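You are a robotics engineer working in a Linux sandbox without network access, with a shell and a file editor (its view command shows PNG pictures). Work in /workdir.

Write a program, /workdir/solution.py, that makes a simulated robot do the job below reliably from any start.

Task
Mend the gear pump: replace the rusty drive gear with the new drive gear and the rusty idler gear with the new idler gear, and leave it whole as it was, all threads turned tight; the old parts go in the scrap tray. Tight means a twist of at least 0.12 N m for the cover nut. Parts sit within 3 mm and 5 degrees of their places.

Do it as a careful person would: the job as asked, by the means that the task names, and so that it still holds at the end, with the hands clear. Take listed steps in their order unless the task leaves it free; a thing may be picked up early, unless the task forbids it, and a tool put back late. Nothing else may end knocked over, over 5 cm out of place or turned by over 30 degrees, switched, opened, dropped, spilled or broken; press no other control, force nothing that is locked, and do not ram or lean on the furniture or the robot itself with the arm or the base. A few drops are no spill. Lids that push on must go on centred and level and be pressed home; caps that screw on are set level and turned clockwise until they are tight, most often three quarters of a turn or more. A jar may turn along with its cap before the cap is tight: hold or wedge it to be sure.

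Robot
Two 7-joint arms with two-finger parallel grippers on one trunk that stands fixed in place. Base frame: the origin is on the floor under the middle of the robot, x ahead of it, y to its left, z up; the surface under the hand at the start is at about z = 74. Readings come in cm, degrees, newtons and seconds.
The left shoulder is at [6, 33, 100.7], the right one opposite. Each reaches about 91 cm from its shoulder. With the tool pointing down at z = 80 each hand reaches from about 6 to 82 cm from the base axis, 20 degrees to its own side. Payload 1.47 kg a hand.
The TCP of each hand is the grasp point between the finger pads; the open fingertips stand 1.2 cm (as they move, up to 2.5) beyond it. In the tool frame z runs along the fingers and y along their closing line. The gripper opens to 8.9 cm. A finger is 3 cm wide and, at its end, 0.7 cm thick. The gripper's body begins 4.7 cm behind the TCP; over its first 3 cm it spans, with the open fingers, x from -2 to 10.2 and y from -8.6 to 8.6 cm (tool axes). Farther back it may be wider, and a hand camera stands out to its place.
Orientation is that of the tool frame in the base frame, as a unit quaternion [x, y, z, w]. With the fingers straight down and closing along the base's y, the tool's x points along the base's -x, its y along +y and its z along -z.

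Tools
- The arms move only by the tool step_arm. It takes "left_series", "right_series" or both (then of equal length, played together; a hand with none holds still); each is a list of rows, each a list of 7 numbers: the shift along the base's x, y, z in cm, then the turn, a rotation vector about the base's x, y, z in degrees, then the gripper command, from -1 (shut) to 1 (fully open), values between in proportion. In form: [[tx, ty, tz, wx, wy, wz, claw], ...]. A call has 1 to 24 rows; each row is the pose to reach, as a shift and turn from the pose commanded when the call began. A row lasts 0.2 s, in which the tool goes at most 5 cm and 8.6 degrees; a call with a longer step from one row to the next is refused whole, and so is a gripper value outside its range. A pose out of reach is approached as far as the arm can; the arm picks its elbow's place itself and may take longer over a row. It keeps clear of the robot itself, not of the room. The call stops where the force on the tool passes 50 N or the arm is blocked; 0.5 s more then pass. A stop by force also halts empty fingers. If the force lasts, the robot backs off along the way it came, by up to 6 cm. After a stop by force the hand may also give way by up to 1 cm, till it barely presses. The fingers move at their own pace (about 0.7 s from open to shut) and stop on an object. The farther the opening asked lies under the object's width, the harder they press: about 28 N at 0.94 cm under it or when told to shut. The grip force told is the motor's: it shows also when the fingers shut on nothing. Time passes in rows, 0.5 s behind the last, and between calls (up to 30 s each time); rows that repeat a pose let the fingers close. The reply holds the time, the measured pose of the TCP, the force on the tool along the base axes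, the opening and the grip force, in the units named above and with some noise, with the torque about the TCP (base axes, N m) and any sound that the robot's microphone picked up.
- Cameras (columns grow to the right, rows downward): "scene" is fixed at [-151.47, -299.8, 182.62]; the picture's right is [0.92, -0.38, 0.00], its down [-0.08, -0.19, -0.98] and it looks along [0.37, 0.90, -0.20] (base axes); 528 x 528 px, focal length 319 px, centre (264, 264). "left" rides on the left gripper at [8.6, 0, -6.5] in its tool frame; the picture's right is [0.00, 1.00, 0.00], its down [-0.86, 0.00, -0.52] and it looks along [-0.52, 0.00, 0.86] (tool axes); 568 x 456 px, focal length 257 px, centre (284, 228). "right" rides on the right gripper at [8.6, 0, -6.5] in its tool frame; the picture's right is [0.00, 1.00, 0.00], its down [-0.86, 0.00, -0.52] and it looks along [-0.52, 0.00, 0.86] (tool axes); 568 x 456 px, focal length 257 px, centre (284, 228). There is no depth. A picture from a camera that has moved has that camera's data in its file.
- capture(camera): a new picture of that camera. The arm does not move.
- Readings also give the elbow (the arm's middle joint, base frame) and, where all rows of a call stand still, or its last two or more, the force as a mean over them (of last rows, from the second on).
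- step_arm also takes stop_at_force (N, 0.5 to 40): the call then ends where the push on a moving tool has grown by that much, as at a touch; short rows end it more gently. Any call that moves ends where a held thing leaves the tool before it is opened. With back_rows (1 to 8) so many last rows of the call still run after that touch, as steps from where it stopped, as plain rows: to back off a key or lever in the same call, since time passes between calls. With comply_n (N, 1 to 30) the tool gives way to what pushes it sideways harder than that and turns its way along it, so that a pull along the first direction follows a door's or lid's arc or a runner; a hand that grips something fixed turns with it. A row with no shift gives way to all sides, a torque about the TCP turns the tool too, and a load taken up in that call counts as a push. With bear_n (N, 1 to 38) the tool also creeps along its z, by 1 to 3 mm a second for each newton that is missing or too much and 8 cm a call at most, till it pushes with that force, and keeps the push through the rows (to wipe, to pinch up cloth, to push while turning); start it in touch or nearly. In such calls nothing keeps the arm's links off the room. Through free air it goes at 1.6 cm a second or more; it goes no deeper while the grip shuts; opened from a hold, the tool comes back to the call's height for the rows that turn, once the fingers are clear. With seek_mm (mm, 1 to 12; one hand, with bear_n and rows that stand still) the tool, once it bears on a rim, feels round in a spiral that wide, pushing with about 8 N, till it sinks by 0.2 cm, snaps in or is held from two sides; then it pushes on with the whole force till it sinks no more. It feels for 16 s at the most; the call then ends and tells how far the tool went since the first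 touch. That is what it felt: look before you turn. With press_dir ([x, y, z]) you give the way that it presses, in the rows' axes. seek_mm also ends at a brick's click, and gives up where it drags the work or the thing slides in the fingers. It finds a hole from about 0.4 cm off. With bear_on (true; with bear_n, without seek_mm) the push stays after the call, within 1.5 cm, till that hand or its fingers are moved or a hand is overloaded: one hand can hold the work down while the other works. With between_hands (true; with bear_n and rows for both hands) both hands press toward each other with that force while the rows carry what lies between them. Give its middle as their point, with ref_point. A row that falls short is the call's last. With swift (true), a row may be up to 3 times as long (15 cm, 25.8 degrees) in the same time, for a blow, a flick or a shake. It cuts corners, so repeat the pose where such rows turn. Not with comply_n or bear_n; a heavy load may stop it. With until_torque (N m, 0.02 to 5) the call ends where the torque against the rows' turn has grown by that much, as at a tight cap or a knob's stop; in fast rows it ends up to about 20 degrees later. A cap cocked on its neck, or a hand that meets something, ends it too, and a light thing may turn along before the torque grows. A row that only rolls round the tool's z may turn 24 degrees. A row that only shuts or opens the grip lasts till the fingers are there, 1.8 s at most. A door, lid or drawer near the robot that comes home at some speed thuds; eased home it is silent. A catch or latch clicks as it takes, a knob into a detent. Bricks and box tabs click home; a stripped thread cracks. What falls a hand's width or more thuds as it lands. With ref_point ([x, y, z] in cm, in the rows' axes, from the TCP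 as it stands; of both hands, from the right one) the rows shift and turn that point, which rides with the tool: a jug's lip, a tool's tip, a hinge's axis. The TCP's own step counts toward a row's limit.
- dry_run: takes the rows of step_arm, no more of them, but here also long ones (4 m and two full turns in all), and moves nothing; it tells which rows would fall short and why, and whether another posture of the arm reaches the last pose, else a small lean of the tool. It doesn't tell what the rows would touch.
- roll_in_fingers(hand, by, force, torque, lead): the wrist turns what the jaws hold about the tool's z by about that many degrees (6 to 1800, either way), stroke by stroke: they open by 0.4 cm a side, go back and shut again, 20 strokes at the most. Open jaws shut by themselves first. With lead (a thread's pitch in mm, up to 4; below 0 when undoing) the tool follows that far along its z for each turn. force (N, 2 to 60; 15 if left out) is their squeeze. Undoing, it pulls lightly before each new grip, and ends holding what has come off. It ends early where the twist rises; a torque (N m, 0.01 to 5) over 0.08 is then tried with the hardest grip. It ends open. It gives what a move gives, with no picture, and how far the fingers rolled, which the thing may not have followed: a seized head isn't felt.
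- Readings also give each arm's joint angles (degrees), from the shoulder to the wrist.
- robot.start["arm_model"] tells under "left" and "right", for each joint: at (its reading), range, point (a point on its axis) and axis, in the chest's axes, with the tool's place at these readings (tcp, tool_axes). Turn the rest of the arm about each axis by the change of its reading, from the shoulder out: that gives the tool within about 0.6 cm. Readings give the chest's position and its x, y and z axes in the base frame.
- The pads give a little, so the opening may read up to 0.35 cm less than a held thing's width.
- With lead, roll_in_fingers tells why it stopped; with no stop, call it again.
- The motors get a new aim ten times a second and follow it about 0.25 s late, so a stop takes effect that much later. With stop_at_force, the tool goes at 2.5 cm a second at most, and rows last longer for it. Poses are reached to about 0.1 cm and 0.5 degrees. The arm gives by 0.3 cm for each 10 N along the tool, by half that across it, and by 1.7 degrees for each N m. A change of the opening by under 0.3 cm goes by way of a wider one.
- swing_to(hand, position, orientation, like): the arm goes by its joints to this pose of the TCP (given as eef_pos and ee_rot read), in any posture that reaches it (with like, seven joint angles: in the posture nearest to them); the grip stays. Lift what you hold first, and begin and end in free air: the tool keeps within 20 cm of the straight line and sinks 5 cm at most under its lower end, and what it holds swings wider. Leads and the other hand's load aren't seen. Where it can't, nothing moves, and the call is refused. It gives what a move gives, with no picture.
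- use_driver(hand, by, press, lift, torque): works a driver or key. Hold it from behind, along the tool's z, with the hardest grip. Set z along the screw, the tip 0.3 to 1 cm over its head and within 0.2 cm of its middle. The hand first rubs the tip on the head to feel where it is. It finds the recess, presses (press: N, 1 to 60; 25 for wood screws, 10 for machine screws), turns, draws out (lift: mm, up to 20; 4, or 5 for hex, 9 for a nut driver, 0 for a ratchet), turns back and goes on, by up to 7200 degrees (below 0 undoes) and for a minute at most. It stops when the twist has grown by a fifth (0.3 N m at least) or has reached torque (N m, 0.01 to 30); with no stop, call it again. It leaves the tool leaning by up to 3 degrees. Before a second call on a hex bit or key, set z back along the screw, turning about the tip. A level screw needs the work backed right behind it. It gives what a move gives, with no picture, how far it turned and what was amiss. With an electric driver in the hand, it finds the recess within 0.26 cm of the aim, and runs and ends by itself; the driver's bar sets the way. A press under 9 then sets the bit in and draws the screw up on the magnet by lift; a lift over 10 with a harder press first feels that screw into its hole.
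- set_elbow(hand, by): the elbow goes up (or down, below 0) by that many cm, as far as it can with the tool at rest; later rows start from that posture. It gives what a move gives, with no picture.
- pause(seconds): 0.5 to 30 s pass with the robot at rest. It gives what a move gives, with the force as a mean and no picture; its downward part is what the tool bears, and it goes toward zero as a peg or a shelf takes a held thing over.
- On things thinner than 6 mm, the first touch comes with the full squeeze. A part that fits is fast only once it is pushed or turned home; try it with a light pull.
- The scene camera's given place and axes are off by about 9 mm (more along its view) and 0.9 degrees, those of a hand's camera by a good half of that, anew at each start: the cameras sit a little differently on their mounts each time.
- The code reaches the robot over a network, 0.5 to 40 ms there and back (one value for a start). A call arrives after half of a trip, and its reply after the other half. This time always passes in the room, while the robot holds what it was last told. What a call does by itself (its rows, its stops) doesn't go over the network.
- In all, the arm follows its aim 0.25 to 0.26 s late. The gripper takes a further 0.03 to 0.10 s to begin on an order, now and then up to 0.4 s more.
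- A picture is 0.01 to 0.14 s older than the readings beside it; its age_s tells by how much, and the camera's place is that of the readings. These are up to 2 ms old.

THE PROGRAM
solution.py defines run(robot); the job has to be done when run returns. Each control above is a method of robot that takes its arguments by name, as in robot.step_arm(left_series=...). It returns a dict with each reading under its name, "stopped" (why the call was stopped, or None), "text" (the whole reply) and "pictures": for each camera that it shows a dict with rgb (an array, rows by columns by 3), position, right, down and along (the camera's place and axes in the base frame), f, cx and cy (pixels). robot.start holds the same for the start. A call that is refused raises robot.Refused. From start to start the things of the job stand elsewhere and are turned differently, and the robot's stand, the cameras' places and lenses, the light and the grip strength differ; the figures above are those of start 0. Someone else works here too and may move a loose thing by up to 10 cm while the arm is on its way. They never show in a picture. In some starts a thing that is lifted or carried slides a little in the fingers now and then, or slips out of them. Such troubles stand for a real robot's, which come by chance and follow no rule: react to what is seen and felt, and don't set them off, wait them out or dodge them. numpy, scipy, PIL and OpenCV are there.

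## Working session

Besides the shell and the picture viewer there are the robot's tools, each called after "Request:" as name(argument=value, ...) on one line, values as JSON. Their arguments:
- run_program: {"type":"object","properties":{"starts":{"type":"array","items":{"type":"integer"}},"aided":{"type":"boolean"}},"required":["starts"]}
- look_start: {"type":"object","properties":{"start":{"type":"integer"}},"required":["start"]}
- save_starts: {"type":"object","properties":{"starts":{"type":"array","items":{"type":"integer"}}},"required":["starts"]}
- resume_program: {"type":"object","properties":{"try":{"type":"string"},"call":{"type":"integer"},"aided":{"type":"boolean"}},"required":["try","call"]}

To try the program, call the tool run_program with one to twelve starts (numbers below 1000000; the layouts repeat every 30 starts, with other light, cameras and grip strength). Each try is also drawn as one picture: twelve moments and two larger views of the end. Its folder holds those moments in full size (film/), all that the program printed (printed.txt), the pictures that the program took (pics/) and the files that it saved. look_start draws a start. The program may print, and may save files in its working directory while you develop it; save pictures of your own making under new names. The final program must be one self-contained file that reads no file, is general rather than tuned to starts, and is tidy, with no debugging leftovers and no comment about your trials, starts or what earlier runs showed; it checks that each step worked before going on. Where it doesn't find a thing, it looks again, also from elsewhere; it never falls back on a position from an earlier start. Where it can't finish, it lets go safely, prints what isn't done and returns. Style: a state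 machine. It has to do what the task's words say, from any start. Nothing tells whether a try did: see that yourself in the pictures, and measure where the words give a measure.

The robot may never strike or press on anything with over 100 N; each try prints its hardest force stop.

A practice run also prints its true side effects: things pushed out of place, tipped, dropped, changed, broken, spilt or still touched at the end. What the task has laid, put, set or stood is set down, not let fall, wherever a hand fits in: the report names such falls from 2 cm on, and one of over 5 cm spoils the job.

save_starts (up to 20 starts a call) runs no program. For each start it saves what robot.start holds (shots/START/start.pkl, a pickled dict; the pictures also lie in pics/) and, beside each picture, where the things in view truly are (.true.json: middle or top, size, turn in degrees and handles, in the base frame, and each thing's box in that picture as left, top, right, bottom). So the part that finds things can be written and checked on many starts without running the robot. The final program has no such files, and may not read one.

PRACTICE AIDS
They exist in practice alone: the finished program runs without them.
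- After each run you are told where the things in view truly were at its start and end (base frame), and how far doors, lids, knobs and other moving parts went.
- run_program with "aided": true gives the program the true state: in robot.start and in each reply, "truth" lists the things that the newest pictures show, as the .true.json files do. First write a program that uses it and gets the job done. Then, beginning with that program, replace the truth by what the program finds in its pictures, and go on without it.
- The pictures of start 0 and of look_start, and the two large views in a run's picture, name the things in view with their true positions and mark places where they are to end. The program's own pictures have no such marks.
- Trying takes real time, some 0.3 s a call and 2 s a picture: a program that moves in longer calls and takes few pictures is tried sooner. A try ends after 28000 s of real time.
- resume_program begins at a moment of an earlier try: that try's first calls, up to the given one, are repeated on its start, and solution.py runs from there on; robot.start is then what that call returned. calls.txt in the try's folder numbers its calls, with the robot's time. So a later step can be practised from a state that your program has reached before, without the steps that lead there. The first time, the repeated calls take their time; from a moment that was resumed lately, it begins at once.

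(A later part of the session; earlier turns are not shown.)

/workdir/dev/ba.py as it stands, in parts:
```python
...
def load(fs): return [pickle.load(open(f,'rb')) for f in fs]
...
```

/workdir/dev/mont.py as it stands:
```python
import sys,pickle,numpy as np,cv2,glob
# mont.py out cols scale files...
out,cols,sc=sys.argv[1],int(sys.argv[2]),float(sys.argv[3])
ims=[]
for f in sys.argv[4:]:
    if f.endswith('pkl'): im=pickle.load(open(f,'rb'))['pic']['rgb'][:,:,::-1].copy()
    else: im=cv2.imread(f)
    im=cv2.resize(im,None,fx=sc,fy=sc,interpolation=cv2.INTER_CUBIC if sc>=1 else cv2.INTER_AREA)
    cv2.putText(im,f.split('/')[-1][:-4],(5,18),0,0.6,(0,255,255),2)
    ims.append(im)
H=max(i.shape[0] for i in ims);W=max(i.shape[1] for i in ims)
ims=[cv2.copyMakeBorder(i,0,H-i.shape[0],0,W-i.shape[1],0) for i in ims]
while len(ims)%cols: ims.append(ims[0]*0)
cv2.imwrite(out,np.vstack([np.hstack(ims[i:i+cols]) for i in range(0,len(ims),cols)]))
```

```bash
cd /workdir; cut -c1-200 $(ls -d runs/* | tail -1)/printed.txt
```

```text
 shut t 6.4 [50.94, -2.25, 85.69] err [-0.06  0.05 -0.06] [-0.5 -0.1  0.1] F [1.0, 0.3, -0.1] T [0.03, 0.02, 0.01] op 1.66 28.1 j7 -150.4 stop None left_mean force: [0.17, -0.06, -0.03] | right_mean f
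stroke0 t 9.5 [50.96, -2.23, 85.82] err [-0.04  0.07  0.07] [  0.   -0.5 -59.7] F [-0.2, 1.1, 1.5] T [-0.03, 0.04, 0.0] op 1.66 28.2 j7 126.4 stop None 
   T cover nut [51.0, 9.3, 83.7] -90.0 0
   T cover nut [51.0, -2.3, 83.8] -150.0 0
 shut t 16.1 [51.01, -2.31, 85.87] err [ 0.01 -0.01 -0.  ] [0.3 0.  0. ] F [-0.4, -1.2, 0.7] T [0.1, -0.02, 0.0] op 1.66 27.3 j7 -149.5 stop None left_mean force: [-0.68, -0.18, 0.14] | right_mean for
stroke1 t 19.2 [51.04, -2.28, 85.99] err [0.04 0.02 0.11] [ -0.1   0.4 -59.7] F [-0.1, 0.6, -0.5] T [-0.01, -0.03, 0.02] op 1.66 28.0 j7 126.8 stop None 
 shut t 25.6 [51.05, -2.28, 85.95] err [ 0.05  0.02 -0.05] [ 0.  -0.3 -0.3] F [-0.5, 1.4, 0.4] T [0.06, 0.01, 0.02] op 1.67 27.6 j7 -150.4 stop None left_mean force: [-0.15, 0.27, -0.07] | right_mean 
stroke2 t 28.7 [51.03, -2.34, 86.07] err [ 0.03 -0.04  0.07] [  0.2   0.1 -59.8] F [0.3, 0.6, 0.1] T [0.02, -0.03, 0.01] op 1.67 27.1 j7 126.7 stop None 
 shut t 35.1 [50.95, -2.26, 86.09] err [-0.05  0.04 -0.03] [-0.2 -0.3 -0.1] F [-1.4, 1.3, -0.4] T [0.06, 0.0, 0.03] op 1.67 27.9 j7 -150.0 stop None left_mean force: [-0.34, 0.91, 0.4] | right_mean fo
stroke3 t 38.2 [50.96, -2.28, 86.2] err [-0.04  0.02  0.08] [  0.5  -0.2 -59.7] F [-1.9, 2.3, 0.1] T [0.04, 0.03, 0.02] op 1.67 28.1 j7 126.8 stop None 
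 shut t 44.6 [50.95, -2.26, 86.22] err [-0.05  0.04 -0.03] [-0.3 -0.2  0. ] F [-0.8, -0.4, -0.9] T [0.02, -0.01, 0.02] op 1.66 28.5 j7 -150.1 stop None left_mean force: [0.04, -0.24, 0.03] | right_mea
stroke4 t 47.7 [50.94, -2.22, 86.33] err [-0.06  0.08  0.08] [  0.2  -0.6 -59.9] F [-2.8, 4.8, -0.6] T [0.03, -0.03, 0.0] op 1.66 28.2 j7 126.7 stop None 
 shut t 54.9 [50.92, -2.3, 86.4] err [-0.08  0.    0.03] [0.2 0.  0.2] F [0.4, 0.5, -0.5] T [0.01, -0.03, 0.01] op 1.71 28.4 j7 -149.4 stop None left_mean force: [0.14, -0.29, -0.07] | right_mean forc
stroke5 t 58.1 [50.97, -2.24, 86.53] err [-0.03  0.06  0.16] [  0.    0.1 -59.7] F [1.1, 3.5, -1.0] T [-0.01, 0.06, 0.0] op 1.71 28.2 j7 127.0 stop None 
   T cover nut [51.0, 9.3, 83.7] -90.0 0
   T cover nut [51.0, -2.3, 84.4] -90.0 0
 shut t 64.5 [51.05, -2.29, 86.61] err [0.05 0.01 0.11] [0.  0.1 0.2] F [0.4, -1.0, 1.7] T [0.04, 0.03, -0.02] op 1.71 28.2 j7 -149.6 stop None left_mean force: [0.19, -0.25, 0.75] | right_mean force:
stroke6 t 67.6 [51.01, -2.3, 86.73] err [0.01 0.   0.23] [ -0.2  -0.4 -60. ] F [0.0, 0.6, -0.3] T [-0.01, -0.01, 0.04] op 1.71 27.9 j7 126.6 stop None 
  pull t 68.8 [51.01, -2.3, 86.73] err [0.01 0.   0.23] [ -0.2  -0.2 -60.1] F [1.1, -0.5, -4.6] T [-0.03, 0.0, 0.03] op 1.71 27.8 j7 126.5 stop None left_mean force: [1.33, -0.3, -4.84] | right_mean f
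   T cover nut [51.0, 9.3, 83.7] -90.0 0
   T cover nut [51.0, -2.3, 84.6] -150.0 0
 shut t 75.9 [50.97, -2.29, 86.57] err [-0.03  0.01 -0.06] [ 0.3 -0.1  0. ] F [-0.3, 2.3, -0.5] T [0.01, 0.0, -0.01] op 1.7 27.7 j7 -149.8 stop None left_mean force: [-0.1, 0.79, -0.15] | right_mean f
stroke7 t 79.0 [50.99, -2.3, 86.77] err [-0.01  0.    0.14] [  0.2   0.1 -59.7] F [0.0, -0.9, -0.4] T [0.0, 0.03, 0.0] op 1.7 27.9 j7 127.0 stop None 
  pull t 80.1 [50.98, -2.33, 86.94] err [-0.02 -0.03  0.31] [  0.1   0.2 -60. ] F [-0.6, 0.1, 0.3] T [0.03, -0.03, -0.02] op 1.7 27.9 j7 126.9 stop None left_mean force: [0.02, 0.01, -0.05] | right_me
   T cover nut [51.0, 9.3, 83.7] -90.0 0
   T cover nut [51.0, -2.3, 84.9] 150.0 0
put t 88.5 [52.38, 22.04, 76.76] err [ 0.38  0.04 -0.74] [0.2 0.2 0. ] F [0.2, 0.9, 0.4] T [0.03, -0.04, -0.02] op 1.7 27.9 j7 -97.4 stop stopped in row 8 (left hand): the force on the tool changed by
   T cover nut [51.0, 9.3, 83.7] -90.0 0
   T cover nut [52.4, 22.1, 74.7] -60.0 0
 shut t 96.2 [50.97, 9.33, 85.76] err [-0.03  0.03  0.01] [ 0.1  0.  -0.2] F [-0.9, 1.6, -0.1] T [0.09, 0.02, 0.0] op 1.73 27.6 j7 -162.1 stop None left_mean force: [-0.24, 0.78, 0.4] | right_mean for
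stroke0 t 99.3 [51.0, 9.36, 85.9] err [0.   0.06 0.15] [ -0.1   0.2 -60.1] F [2.1, 3.6, 1.7] T [-0.03, 0.03, 0.01] op 1.7 28.3 j7 110.8 stop None 
   T cover nut [51.0, 9.3, 83.8] -150.0 0
   T cover nut [52.4, 22.1, 74.7] -60.0 0
 shut t 106.3 [50.96, 9.32, 85.83] err [-0.04  0.02 -0.05] [ 0.3 -0.2  0.2] F [-0.4, 0.3, 0.3] T [0.02, 0.0, 0.0] op 1.68 27.8 j7 -161.5 stop None left_mean force: [-0.36, 0.33, -0.03] | right_mean fo
stroke1 t 109.4 [51.01, 9.33, 85.94] err [0.01 0.03 0.06] [  0.1   0.4 -59.7] F [0.5, 1.1, -0.6] T [-0.02, 0.03, -0.01] op 1.68 27.8 j7 111.2 stop None 
 shut t 115.8 [51.06, 9.32, 86.02] err [0.06 0.02 0.02] [ 0.1  0.3 -0.1] F [-0.5, 0.6, 0.3] T [0.02, -0.02, -0.01] op 1.65 27.8 j7 -162.2 stop None left_mean force: [-0.09, -0.26, 0.02] | right_mean f
stroke2 t 118.9 [51.03, 9.27, 86.16] err [ 0.03 -0.03  0.16] [ -0.2   0.  -59.8] F [3.2, -0.3, -1.8] T [-0.05, -0.12, 0.0] op 1.65 27.3 j7 111.4 stop None 
 shut t 125.3 [50.98, 9.31, 86.06] err [-0.02  0.01 -0.06] [ 0.1 -0.3  0.3] F [-0.7, -0.3, -0.2] T [0.01, 0.03, -0.06] op 1.67 28.7 j7 -161.4 stop None left_mean force: [-0.14, 0.64, 0.03] | right_mea
stroke3 t 128.4 [50.99, 9.32, 86.18] err [-0.01  0.02  0.06] [  0.2  -0.2 -59.6] F [-0.3, 2.1, -0.8] T [0.0, 0.01, 0.02] op 1.67 27.7 j7 111.5 stop None 
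 shut t 135.2 [51.02, 9.34, 86.28] err [0.02 0.04 0.03] [-0.3 -0.1  0.1] F [-0.6, 1.4, 0.0] T [0.02, -0.01, -0.06] op 1.71 28.3 j7 -161.7 stop None left_mean force: [-0.13, 0.6, 0.29] | right_mean for
stroke4 t 138.3 [51.01, 9.3, 86.39] err [0.01 0.   0.14] [  0.   -0.4 -60. ] F [-1.2, -1.8, 0.6] T [0.01, 0.05, 0.03] op 1.71 27.6 j7 111.2 stop None 
 shut t 144.7 [51.11, 9.34, 86.36] err [ 0.11  0.04 -0.02] [0.1 0.1 0.1] F [2.1, 2.0, 0.8] T [0.04, -0.01, 0.02] op 1.69 27.9 j7 -161.6 stop None left_mean force: [0.74, 0.63, 0.18] | right_mean force
stroke5 t 148.0 [51.05, 9.25, 86.48] err [ 0.05 -0.05  0.11] [ -0.2   0.  -59.7] F [3.4, 0.0, -1.7] T [-0.05, 0.03, 0.02] op 1.69 28.1 j7 111.4 stop None 
   T cover nut [51.0, 9.3, 84.4] -90.0 0
   T cover nut [52.4, 22.1, 74.7] -60.0 0
 shut t 155.0 [51.08, 9.33, 86.53] err [0.08 0.03 0.03] [-0.2  0.1 -0.3] F [1.8, -0.9, -0.4] T [0.01, -0.01, 0.03] op 1.73 27.6 j7 -162.2 stop None left_mean force: [0.88, -0.22, -0.15] | right_mean f
stroke6 t 158.1 [51.04, 9.28, 86.67] err [ 0.04 -0.02  0.17] [ -0.6  -0.5 -60. ] F [1.9, -2.9, 0.2] T [-0.09, -0.08, -0.01] op 1.66 27.5 j7 111.0 stop None 
  pull t 159.2 [51.05, 9.27, 86.67] err [ 0.05 -0.03  0.17] [ -0.5  -0.4 -60. ] F [3.2, -1.8, -3.7] T [-0.02, -0.13, 0.0] op 1.66 28.0 j7 111.1 stop None left_mean force: [3.52, -1.63, -3.75] | right_
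   T cover nut [51.0, 9.3, 84.6] -150.0 0
   T cover nut [52.4, 22.1, 74.7] -60.0 0
 shut t 166.5 [51.02, 9.3, 86.68] err [0.02 0.   0.06] [ 0.2 -0.5  0.1] F [-0.4, 1.6, -0.3] T [0.01, -0.03, 0.03] op 1.72 27.8 j7 -160.5 stop None left_mean force: [-0.26, 0.33, -0.09] | right_mean fo
stroke7 t 169.6 [50.98, 9.3, 86.72] err [-0.02  0.    0.09] [  0.2  -0.4 -59.9] F [-0.6, 0.2, 0.0] T [-0.03, -0.02, 0.02] op 1.65 27.7 j7 111.5 stop None 
  pull t 170.7 [50.97, 9.32, 86.95] err [-0.03  0.02  0.33] [  0.2  -0.4 -60.1] F [0.7, 0.8, 0.2] T [0.0, 0.0, -0.01] op 1.65 28.2 j7 111.4 stop None left_mean force: [-0.03, -0.02, 0.01] | right_mean
   T cover nut [51.0, 9.3, 84.8] 150.0 1
   T cover nut [52.4, 22.1, 74.7] -60.0 0
put t 178.6 [57.06, 22.18, 76.94] err [ 0.06  0.18 -0.56] [-0.1 -0.1  0. ] F [-0.1, 0.2, -0.1] T [0.0, 0.02, 0.0] op 1.65 27.6 j7 -102.3 stop stopped in row 8 (left hand): the force on the tool change
   T cover nut [57.1, 22.2, 74.7] -60.0 0
   T cover nut [52.4, 22.1, 74.7] -60.0 0
cover grip t 185.8 [51.03, 3.51, 83.71] err [0.03 0.01 0.01] [0.1 0.2 0.1] F [-1.4, 1.2, 1.0] T [-0.11, -0.03, 0.03] op 5.61 27.7 j7 -75.1 stop None left_mean force: [-0.19, -0.16, 0.29] | right_mean 
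lift t 188.3 [51.08, 3.41, 88.76] err [ 0.08 -0.09  5.06] [0.2 0.2 0.1] F [-0.4, -0.5, -2.4] T [0.01, -0.01, 0.0] op 5.61 27.7 j7 -71.7 stop None 
   T wear plate [51.0, 3.5, 80.9] -90.0 0
   T pump cover [51.1, 3.4, 87.4] -90.0 0
   T cover nut [57.1, 22.2, 74.7] -60.0 0
   T cover nut [52.4, 22.1, 74.7] -60.0 0
put t 194.4 [38.19, 22.01, 76.45] err [ 0.19  0.01 -0.65] [ 0.   0.  -0.2] F [-0.4, 0.3, -2.2] T [0.0, 0.0, 0.0] op 5.61 28.1 j7 -82.5 stop stopped in row 6 (left hand): the force on the tool changed 
   T pump cover [38.2, 22.0, 75.0] -90.0 0
   T cover nut [57.1, 22.2, 74.7] -60.0 0
   T cover nut [52.4, 22.1, 74.7] -60.0 0
plate grip t 208.0 [50.97, 3.52, 82.87] err [-0.03  0.02  0.02] [-0.1  0.1  0.4] F [1.3, -1.4, 0.3] T [0.03, 0.05, 0.0] op 5.58 27.5 j7 -31.0 stop None left_mean force: [0.18, 0.06, 0.18] | right_mean
lift t 210.9 [51.18, 3.49, 88.91] err [ 0.18 -0.01  6.06] [-0.2  0.   0.4] F [-0.1, 0.8, -4.2] T [-0.04, 0.02, 0.04] op 5.58 27.6 j7 -34.4 stop None 
   T wear plate [51.2, 3.5, 87.0] -90.0 0
   T pump cover [38.2, 22.0, 75.0] -90.0 0
   T cover nut [57.1, 22.2, 74.7] -60.0 0
   T cover nut [52.4, 22.1, 74.7] -60.0 0
   T rusty drive gear [51.0, 5.3, 80.3] -90.0 0
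   T rusty idler gear [51.0, 1.7, 79.0] -75.0 0
put t 216.3 [38.12, 5.14, 76.34] err [ 0.12  0.14 -0.71] [ 0.2 -0.  -0.2] F [-0.3, 0.3, -1.9] T [-0.05, -0.01, -0.02] op 5.58 27.7 j7 -18.7 stop stopped in row 7 (left hand): the force on the tool cha
   T wear plate [38.1, 5.1, 74.4] -90.0 0
gear grip t 230.2 [51.01, 5.3, 84.57] err [0.01 0.   0.07] [-0.1  0.1 -0.3] F [1.5, 0.0, 0.4] T [-0.01, -0.01, -0.01] op 1.39 27.9 j7 -33.6 stop None left_mean force: [0.23, -0.18, -0.14] | right_mean
lift t 233.2 [50.94, 5.16, 90.58] err [-0.06 -0.14  6.08] [ 0.1 -0.1 -0.2] F [1.2, 0.3, -2.8] T [-0.03, 0.01, 0.03] op 1.39 28.4 j7 -37.1 stop None 
   T rusty drive gear [51.0, 5.2, 86.4] -90.0 1
   T rusty idler gear [51.0, 1.7, 79.0] -75.0 0
put t 239.1 [45.35, -10.1, 93.95] err [3.35 9.9  9.95] [ 0.1 -0.2  0.1] F [0.2, -0.2, -2.4] T [0.03, 0.01, 0.0] op 1.39 28.0 j7 -9.1 stop None 
   T rusty drive gear [42.4, -9.4, 76.1] -45.0 90
gear grip t 244.9 [51.04, 1.66, 83.18] err [ 0.04 -0.04 -0.02] [-0.3 -0.2  0.2] F [-0.2, -0.6, 0.1] T [0.03, 0.01, 0.01] op 1.41 27.1 j7 -15.5 stop None left_mean force: [-0.57, -0.12, 0.3] | right_me
lift t 247.8 [51.02, 1.69, 89.08] err [ 0.02 -0.01  5.88] [-0.2 -0.2  0.2] F [0.1, 1.0, -2.4] T [0.0, 0.02, -0.01] op 1.41 27.3 j7 -17.4 stop None 
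   T rusty drive gear [42.6, -9.7, 76.1] -45.0 90
   T rusty idler gear [51.0, 1.7, 84.9] -76.0 0
put t 253.7 [41.36, -11.91, 91.81] err [3.36 5.09 9.11] [-0.2 -0.1 -0.2] F [0.4, 0.8, -1.2] T [-0.03, 0.01, 0.01] op 1.41 27.9 j7 -3.4 stop None 
   T rusty drive gear [42.4, -9.4, 76.0] -61.0 90
   T rusty idler gear [41.1, -13.1, 77.6] -63.0 16
```

```bash
cd /workdir; python3 dev/mont.py v/a.png 3 1.1 runs/006_start0/{nut0_held,c2,p1,p5,o1,d1,i1,e1,e4}.pkl; python3 dev/ba.py runs/006_start0/{e?,o0,o2,c0}.pkl
```

```text
6 2513 1516 med 0.187 [-0.039  0.032 -0.047 -0.253 -0.113 -0.24 ] sd [0.008 0.058 0.096 0.025 0.019 0.03 ]
7 2513 2513 med 0.0 [-3.40679334e+06 -2.28830411e+06 -5.68045248e+06 -2.30520000e+01
  2.75360000e+01 -1.16950000e+01  6.29500201e+07] sd [3.26459436e+08 2.18972645e+08 5.83881113e+08 1.10311600e+03
 3.86486000e+02 1.02259400e+03 1.38628332e+09]
8 2513 2513 med 0.0 [-2.60780545e+06 -1.75010216e+06 -4.35103159e+06 -2.29810000e+01
  2.75610000e+01 -1.15230000e+01  4.82265275e+07 -1.37216737e+06] sd [1.93738147e+08 1.29648535e+08 3.46554186e+08 8.46615000e+02
 2.96169000e+02 7.84126000e+02 8.16270498e+08 3.95105915e+10]
10 2513 2513 med 0.001 [-3.45106327e+05 -4.43189726e+05 -3.89978058e+05 -6.00720000e+01
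 -1.61000000e+00 -7.17910000e+01  2.41878071e+06 -1.34093300e+03
 -3.25037470e+04  2.15753970e+04] sd [3.90781497e+06 4.64901231e+06 4.09138176e+06 8.98390000e+01
 1.38743000e+02 1.50558000e+02 5.69206009e+06 2.56526457e+05
 3.10696575e+06 2.06069032e+06]
```

View /workdir/v/a.png

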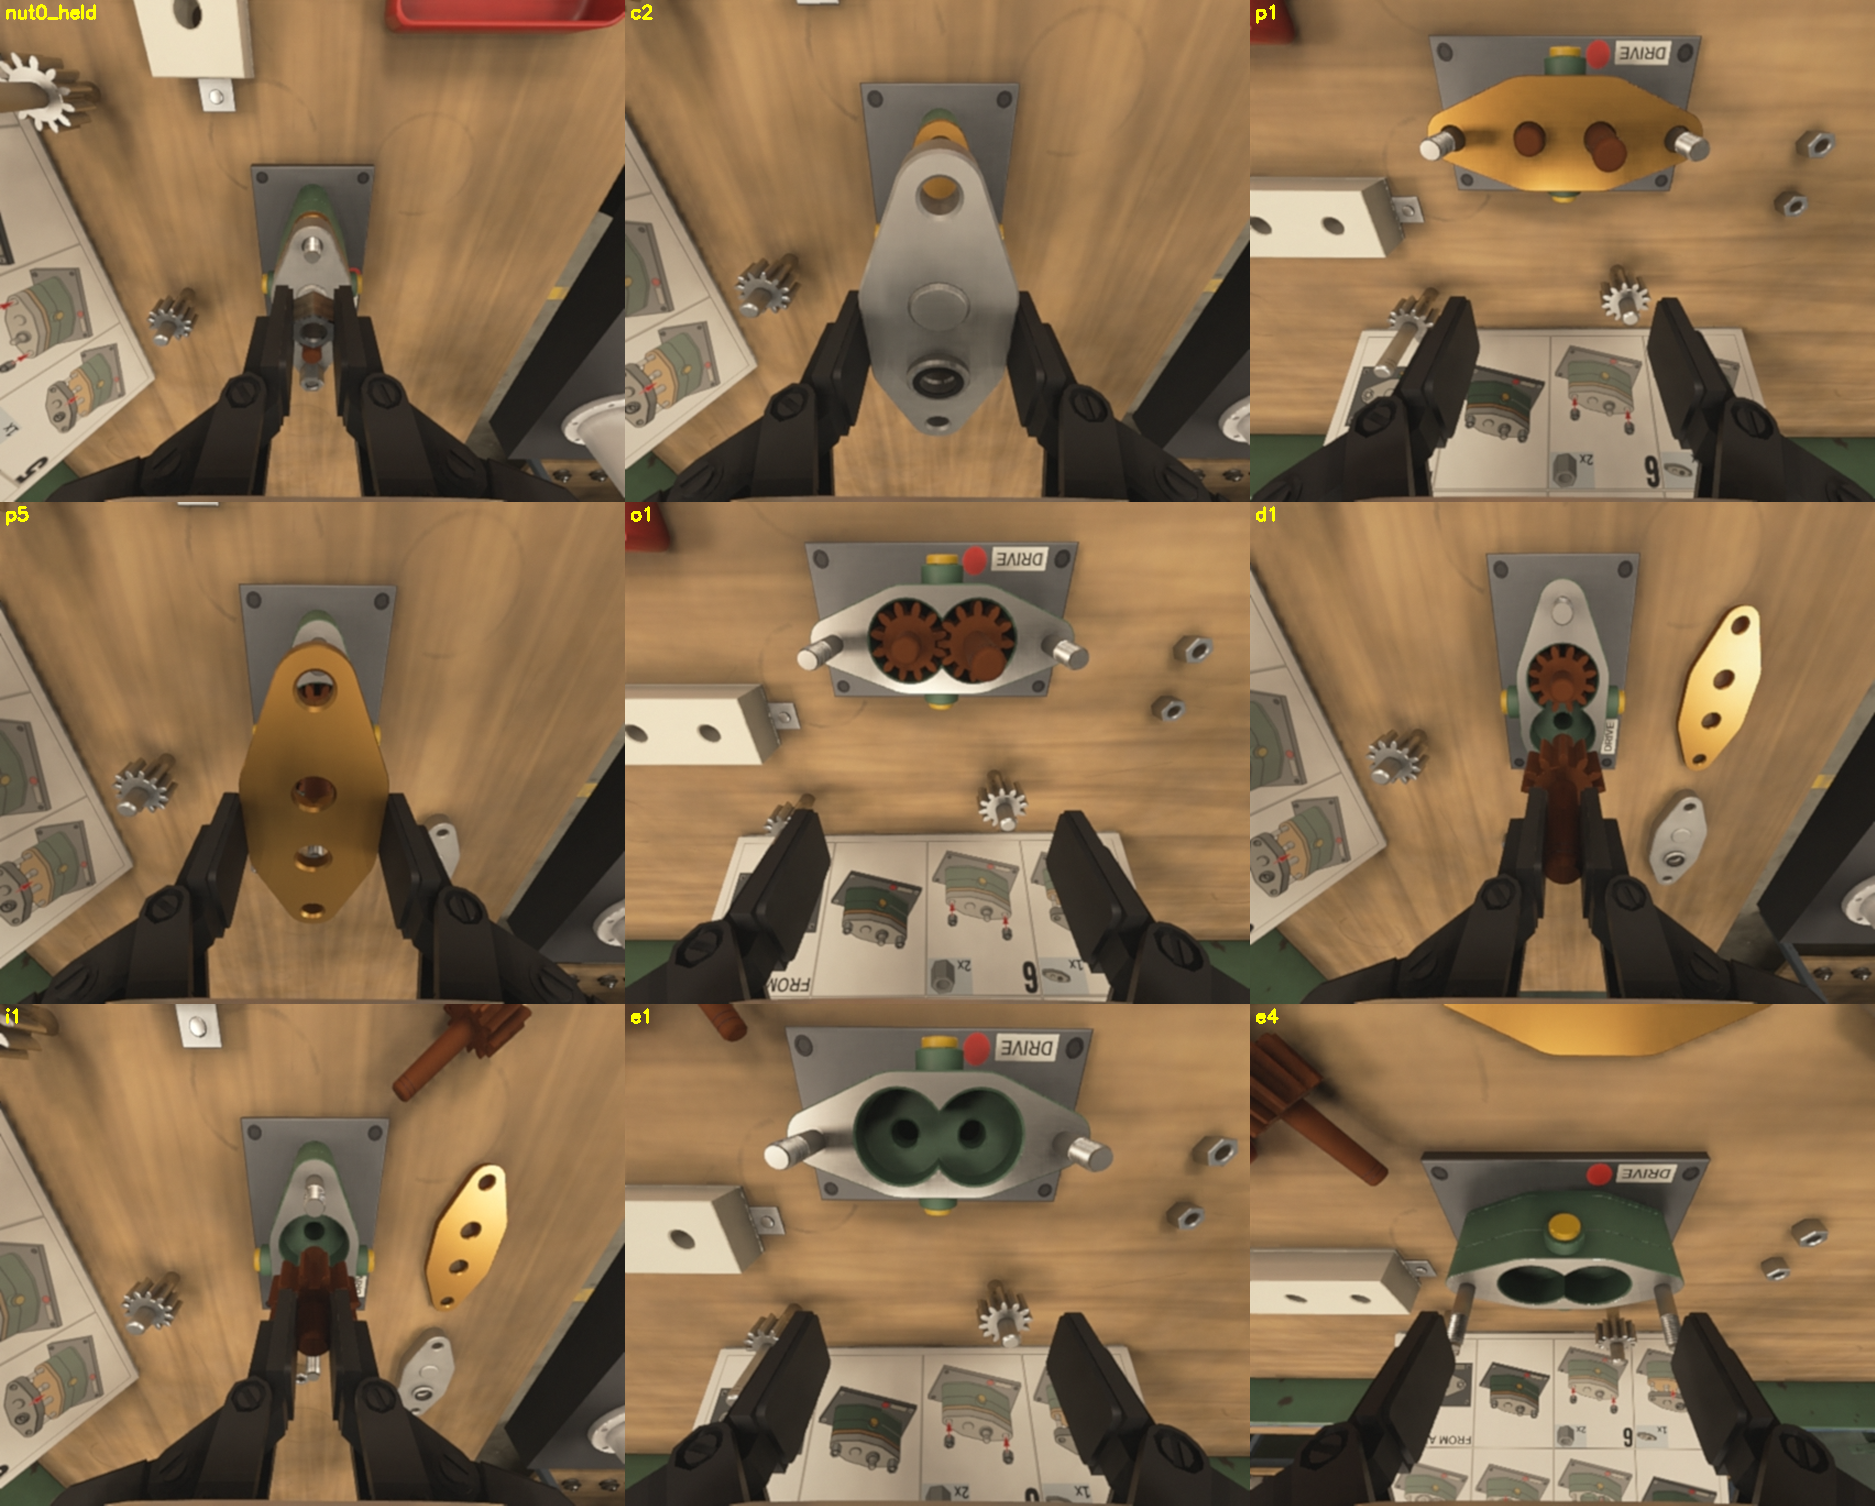

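```bash
cd /workdir; cat > dev/ortho.py <<'E'
import pickle,numpy as np,cv2,sys
from scipy.spatial.transform import Rotation as Rot
CAL=np.array([-0.005,0.096,-0.139,-0.143,-0.113,-0.248])
def cam(f,cal=CAL):
    p=pickle.load(open(f,'rb'))['pic']
    R=Rot.from_matrix(np.array([p['right'],p['down'],p['along']]).T).as_matrix()
    return p['rgb'][:,:,::-1].copy(),p['position']+R@cal[:3],R@Rot.from_rotvec(cal[3:6],degrees=True).as_matrix()
def plane(f,o,a,b,w,h,sc=60,cal=CAL):
    im,P,R=cam(f,cal)
    u,v=np.meshgrid((np.arange(int(w*sc))/sc-w/2),(np.arange(int(h*sc))/sc-h/2))
    X=np.array(o)+u[...,None]*np.array(a)+v[...,None]*np.array(b)
    c=(X-P)@R
    out=cv2.remap(im,(256.6*c[...,0]/c[...,2]+283.5).astype('f4'),(256.6*c[...,1]/c[...,2]+227.5).astype('f4'),cv2.INTER_CUBIC)
    ov=out.copy()
    for k in range(-20,21):
        x=int(round((k+w/2)*sc)); y=int(round((k+h/2)*sc))
        cv2.line(ov,(x,0),(x,9999),(255,255,0),1); cv2.line(ov,(0,y),(9999,y),(255,255,0),1)
    out=cv2.addWeighted(out,0.7,ov,0.3,0)
    for k in range(-20,21):
        x=int(round((k+w/2)*sc)); y=int(round((k+h/2)*sc))
        cv2.putText(out,str(k),(x+2,12),0,0.4,(0,255,255),1); cv2.putText(out,str(k),(2,y-2),0,0.4,(0,255,255),1)
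    return out
E
cd dev; python3 -c "
from ortho import *
r='../runs/006_start0/'
Y=(0,1,0);X=(1,0,0)
a=[plane(r+'e1.pkl',(51,3.5,80.5),Y,X,16,8),plane(r+'e1.pkl',(51,3.5,74.8),Y,X,18,11)[:480,60:1020],plane(r+'p1.pkl',(51,3.5,81.3),Y,X,16,8),plane(r+'o1.pkl',(51,3.5,80.5),Y,X,16,8),plane('../runs/005_start0/r2.pkl',(51,3.5,82.9),Y,X,16,8),plane(r+'e4.pkl',(51,3.5,81),Y,(0,0,-1),16,8)]
cv2.imwrite('../v/a.png',np.vstack([np.hstack(a[i:i+2]) for i in (0,2,4)]))
"
```

```text
(no output)
```

View /workdir/v/a.png

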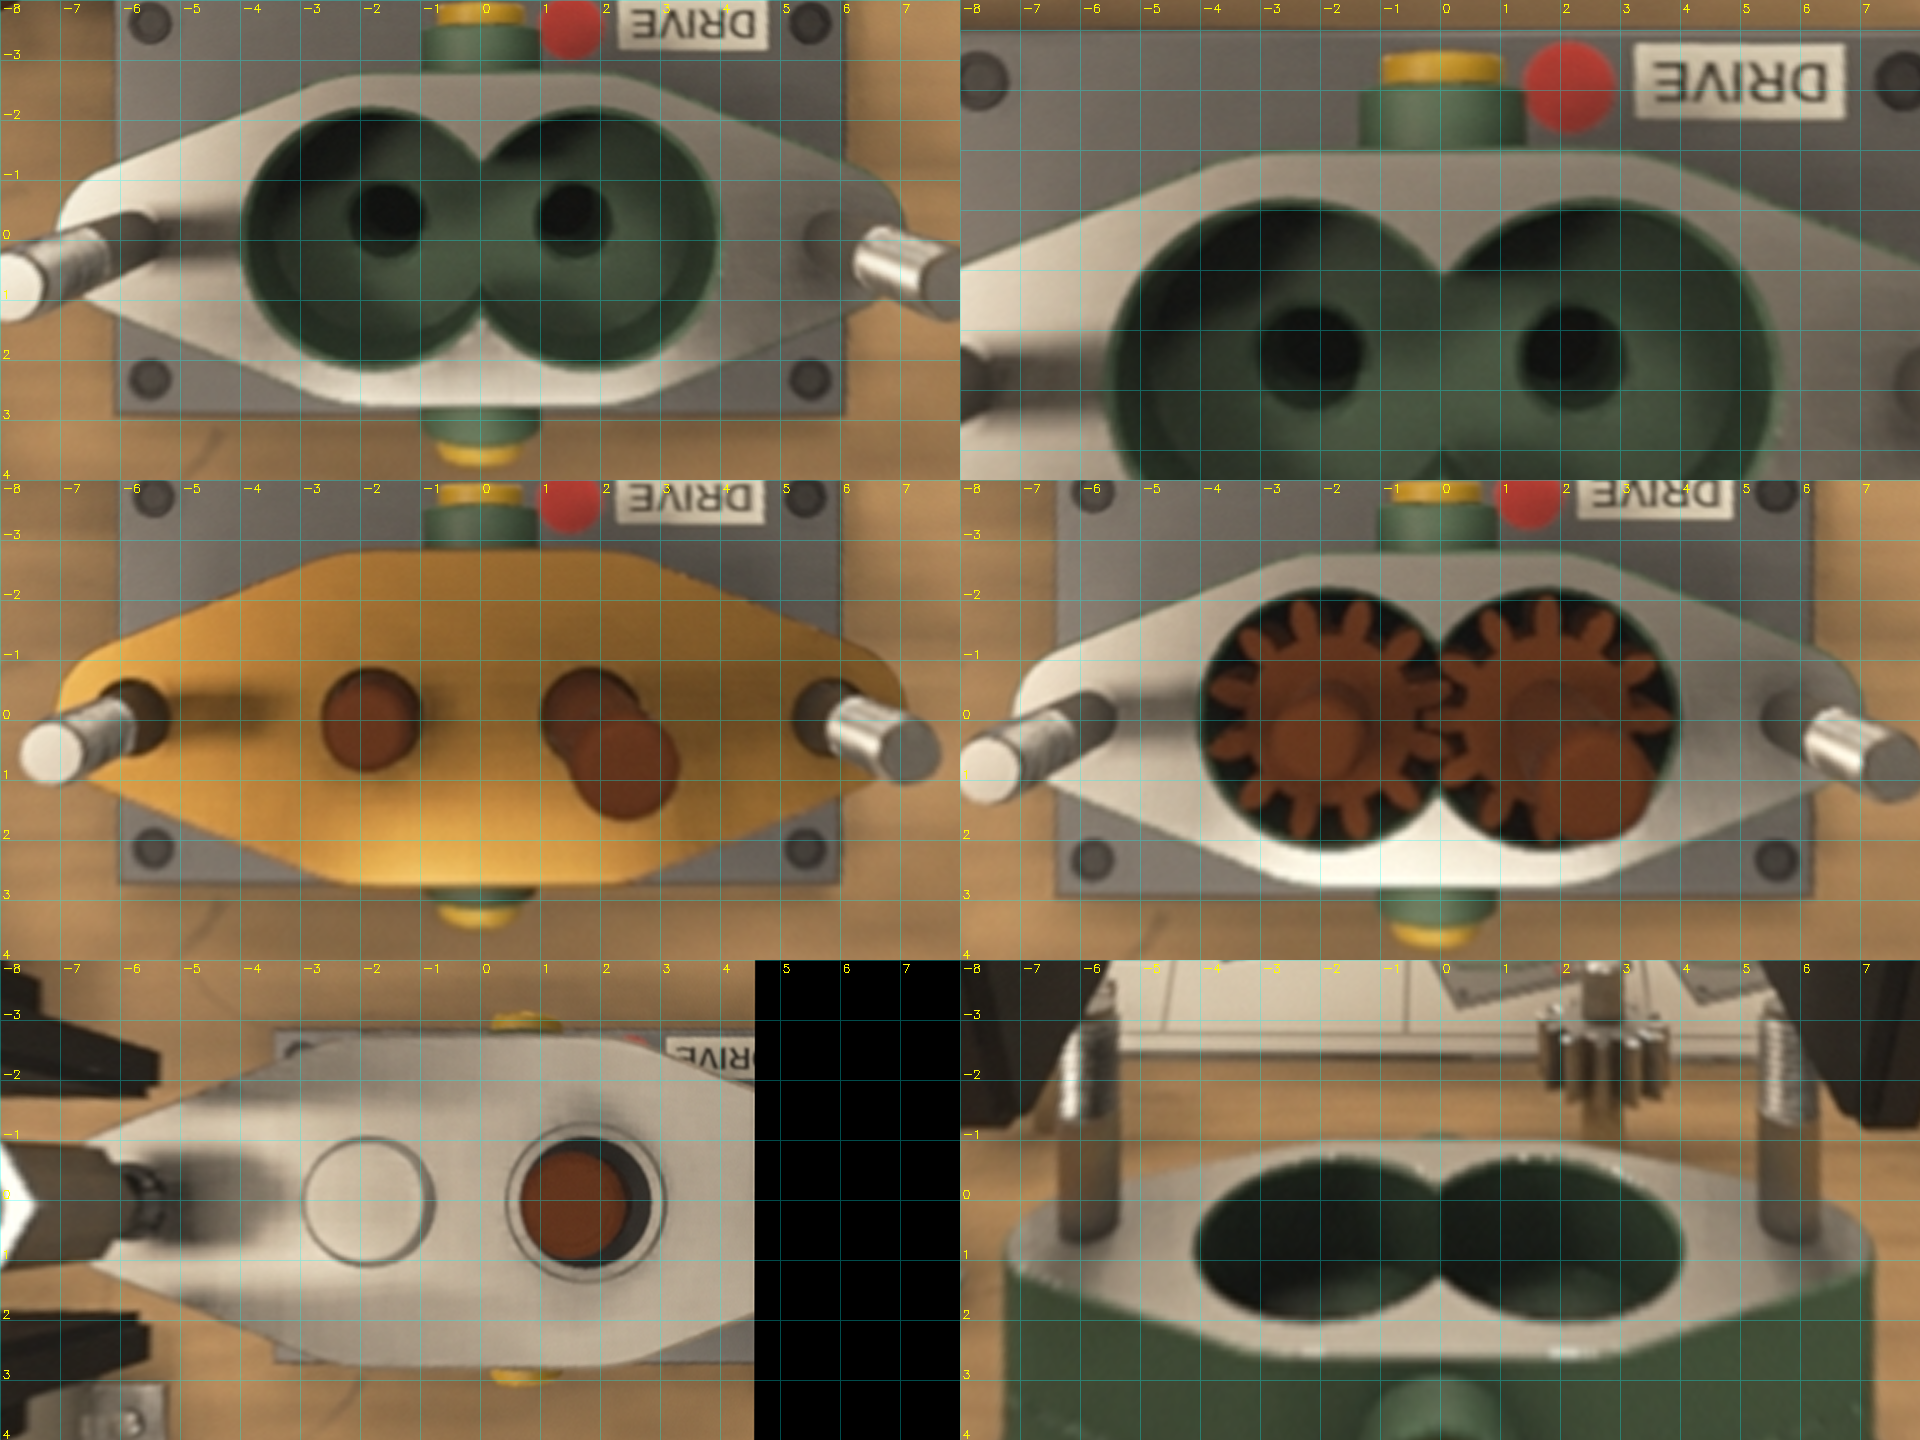

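```bash
cd /workdir/dev; python3 -c "
from ortho import *
r='../runs/006_start0/'
Y=(0,1,0);X=(1,0,0);Z=(0,0,-1)
a=[plane('../runs/004_start0/v8.pkl',(51,3.5,75.0),Y,X,20,14,45),plane('../runs/004_start0/v1.pkl',(51,3.5,75.0),Y,X,20,14,45),plane('../runs/004_start0/v11.pkl',(45.5,3.5,77),Y,Z,20,14,45),plane('../runs/004_start0/v3.pkl',(47.2,3.5,77),Y,Z,20,14,45)]
cv2.imwrite('../v/a.png',np.vstack([np.hstack(a[i:i+2]) for i in (0,2)]))
a=[plane('../runs/005_start0/g2.pkl',(64.3,8.7,78.9),Y,X,6,6,100),plane('../runs/005_start0/g0.pkl',(64.3,8.7,78.9),Y,X,6,6,100),plane(r+'o1.pkl',(51,1.7,80.5),Y,X,6,6,100),plane('../runs/005_start0/g0.pkl',(51,9.3,84.4),Y,X,6,6,100),plane('../runs/005_start0/g0.pkl',(51,5.3,83.4),Y,X,6,6,100),plane('../runs/005_start0/g0.pkl',(51,1.7,83.05),Y,X,6,6,100)]
cv2.imwrite('../v/b.png',np.vstack([np.hstack(a[i:i+3]) for i in (0,3)]))
"
```

```text
(no output)
```

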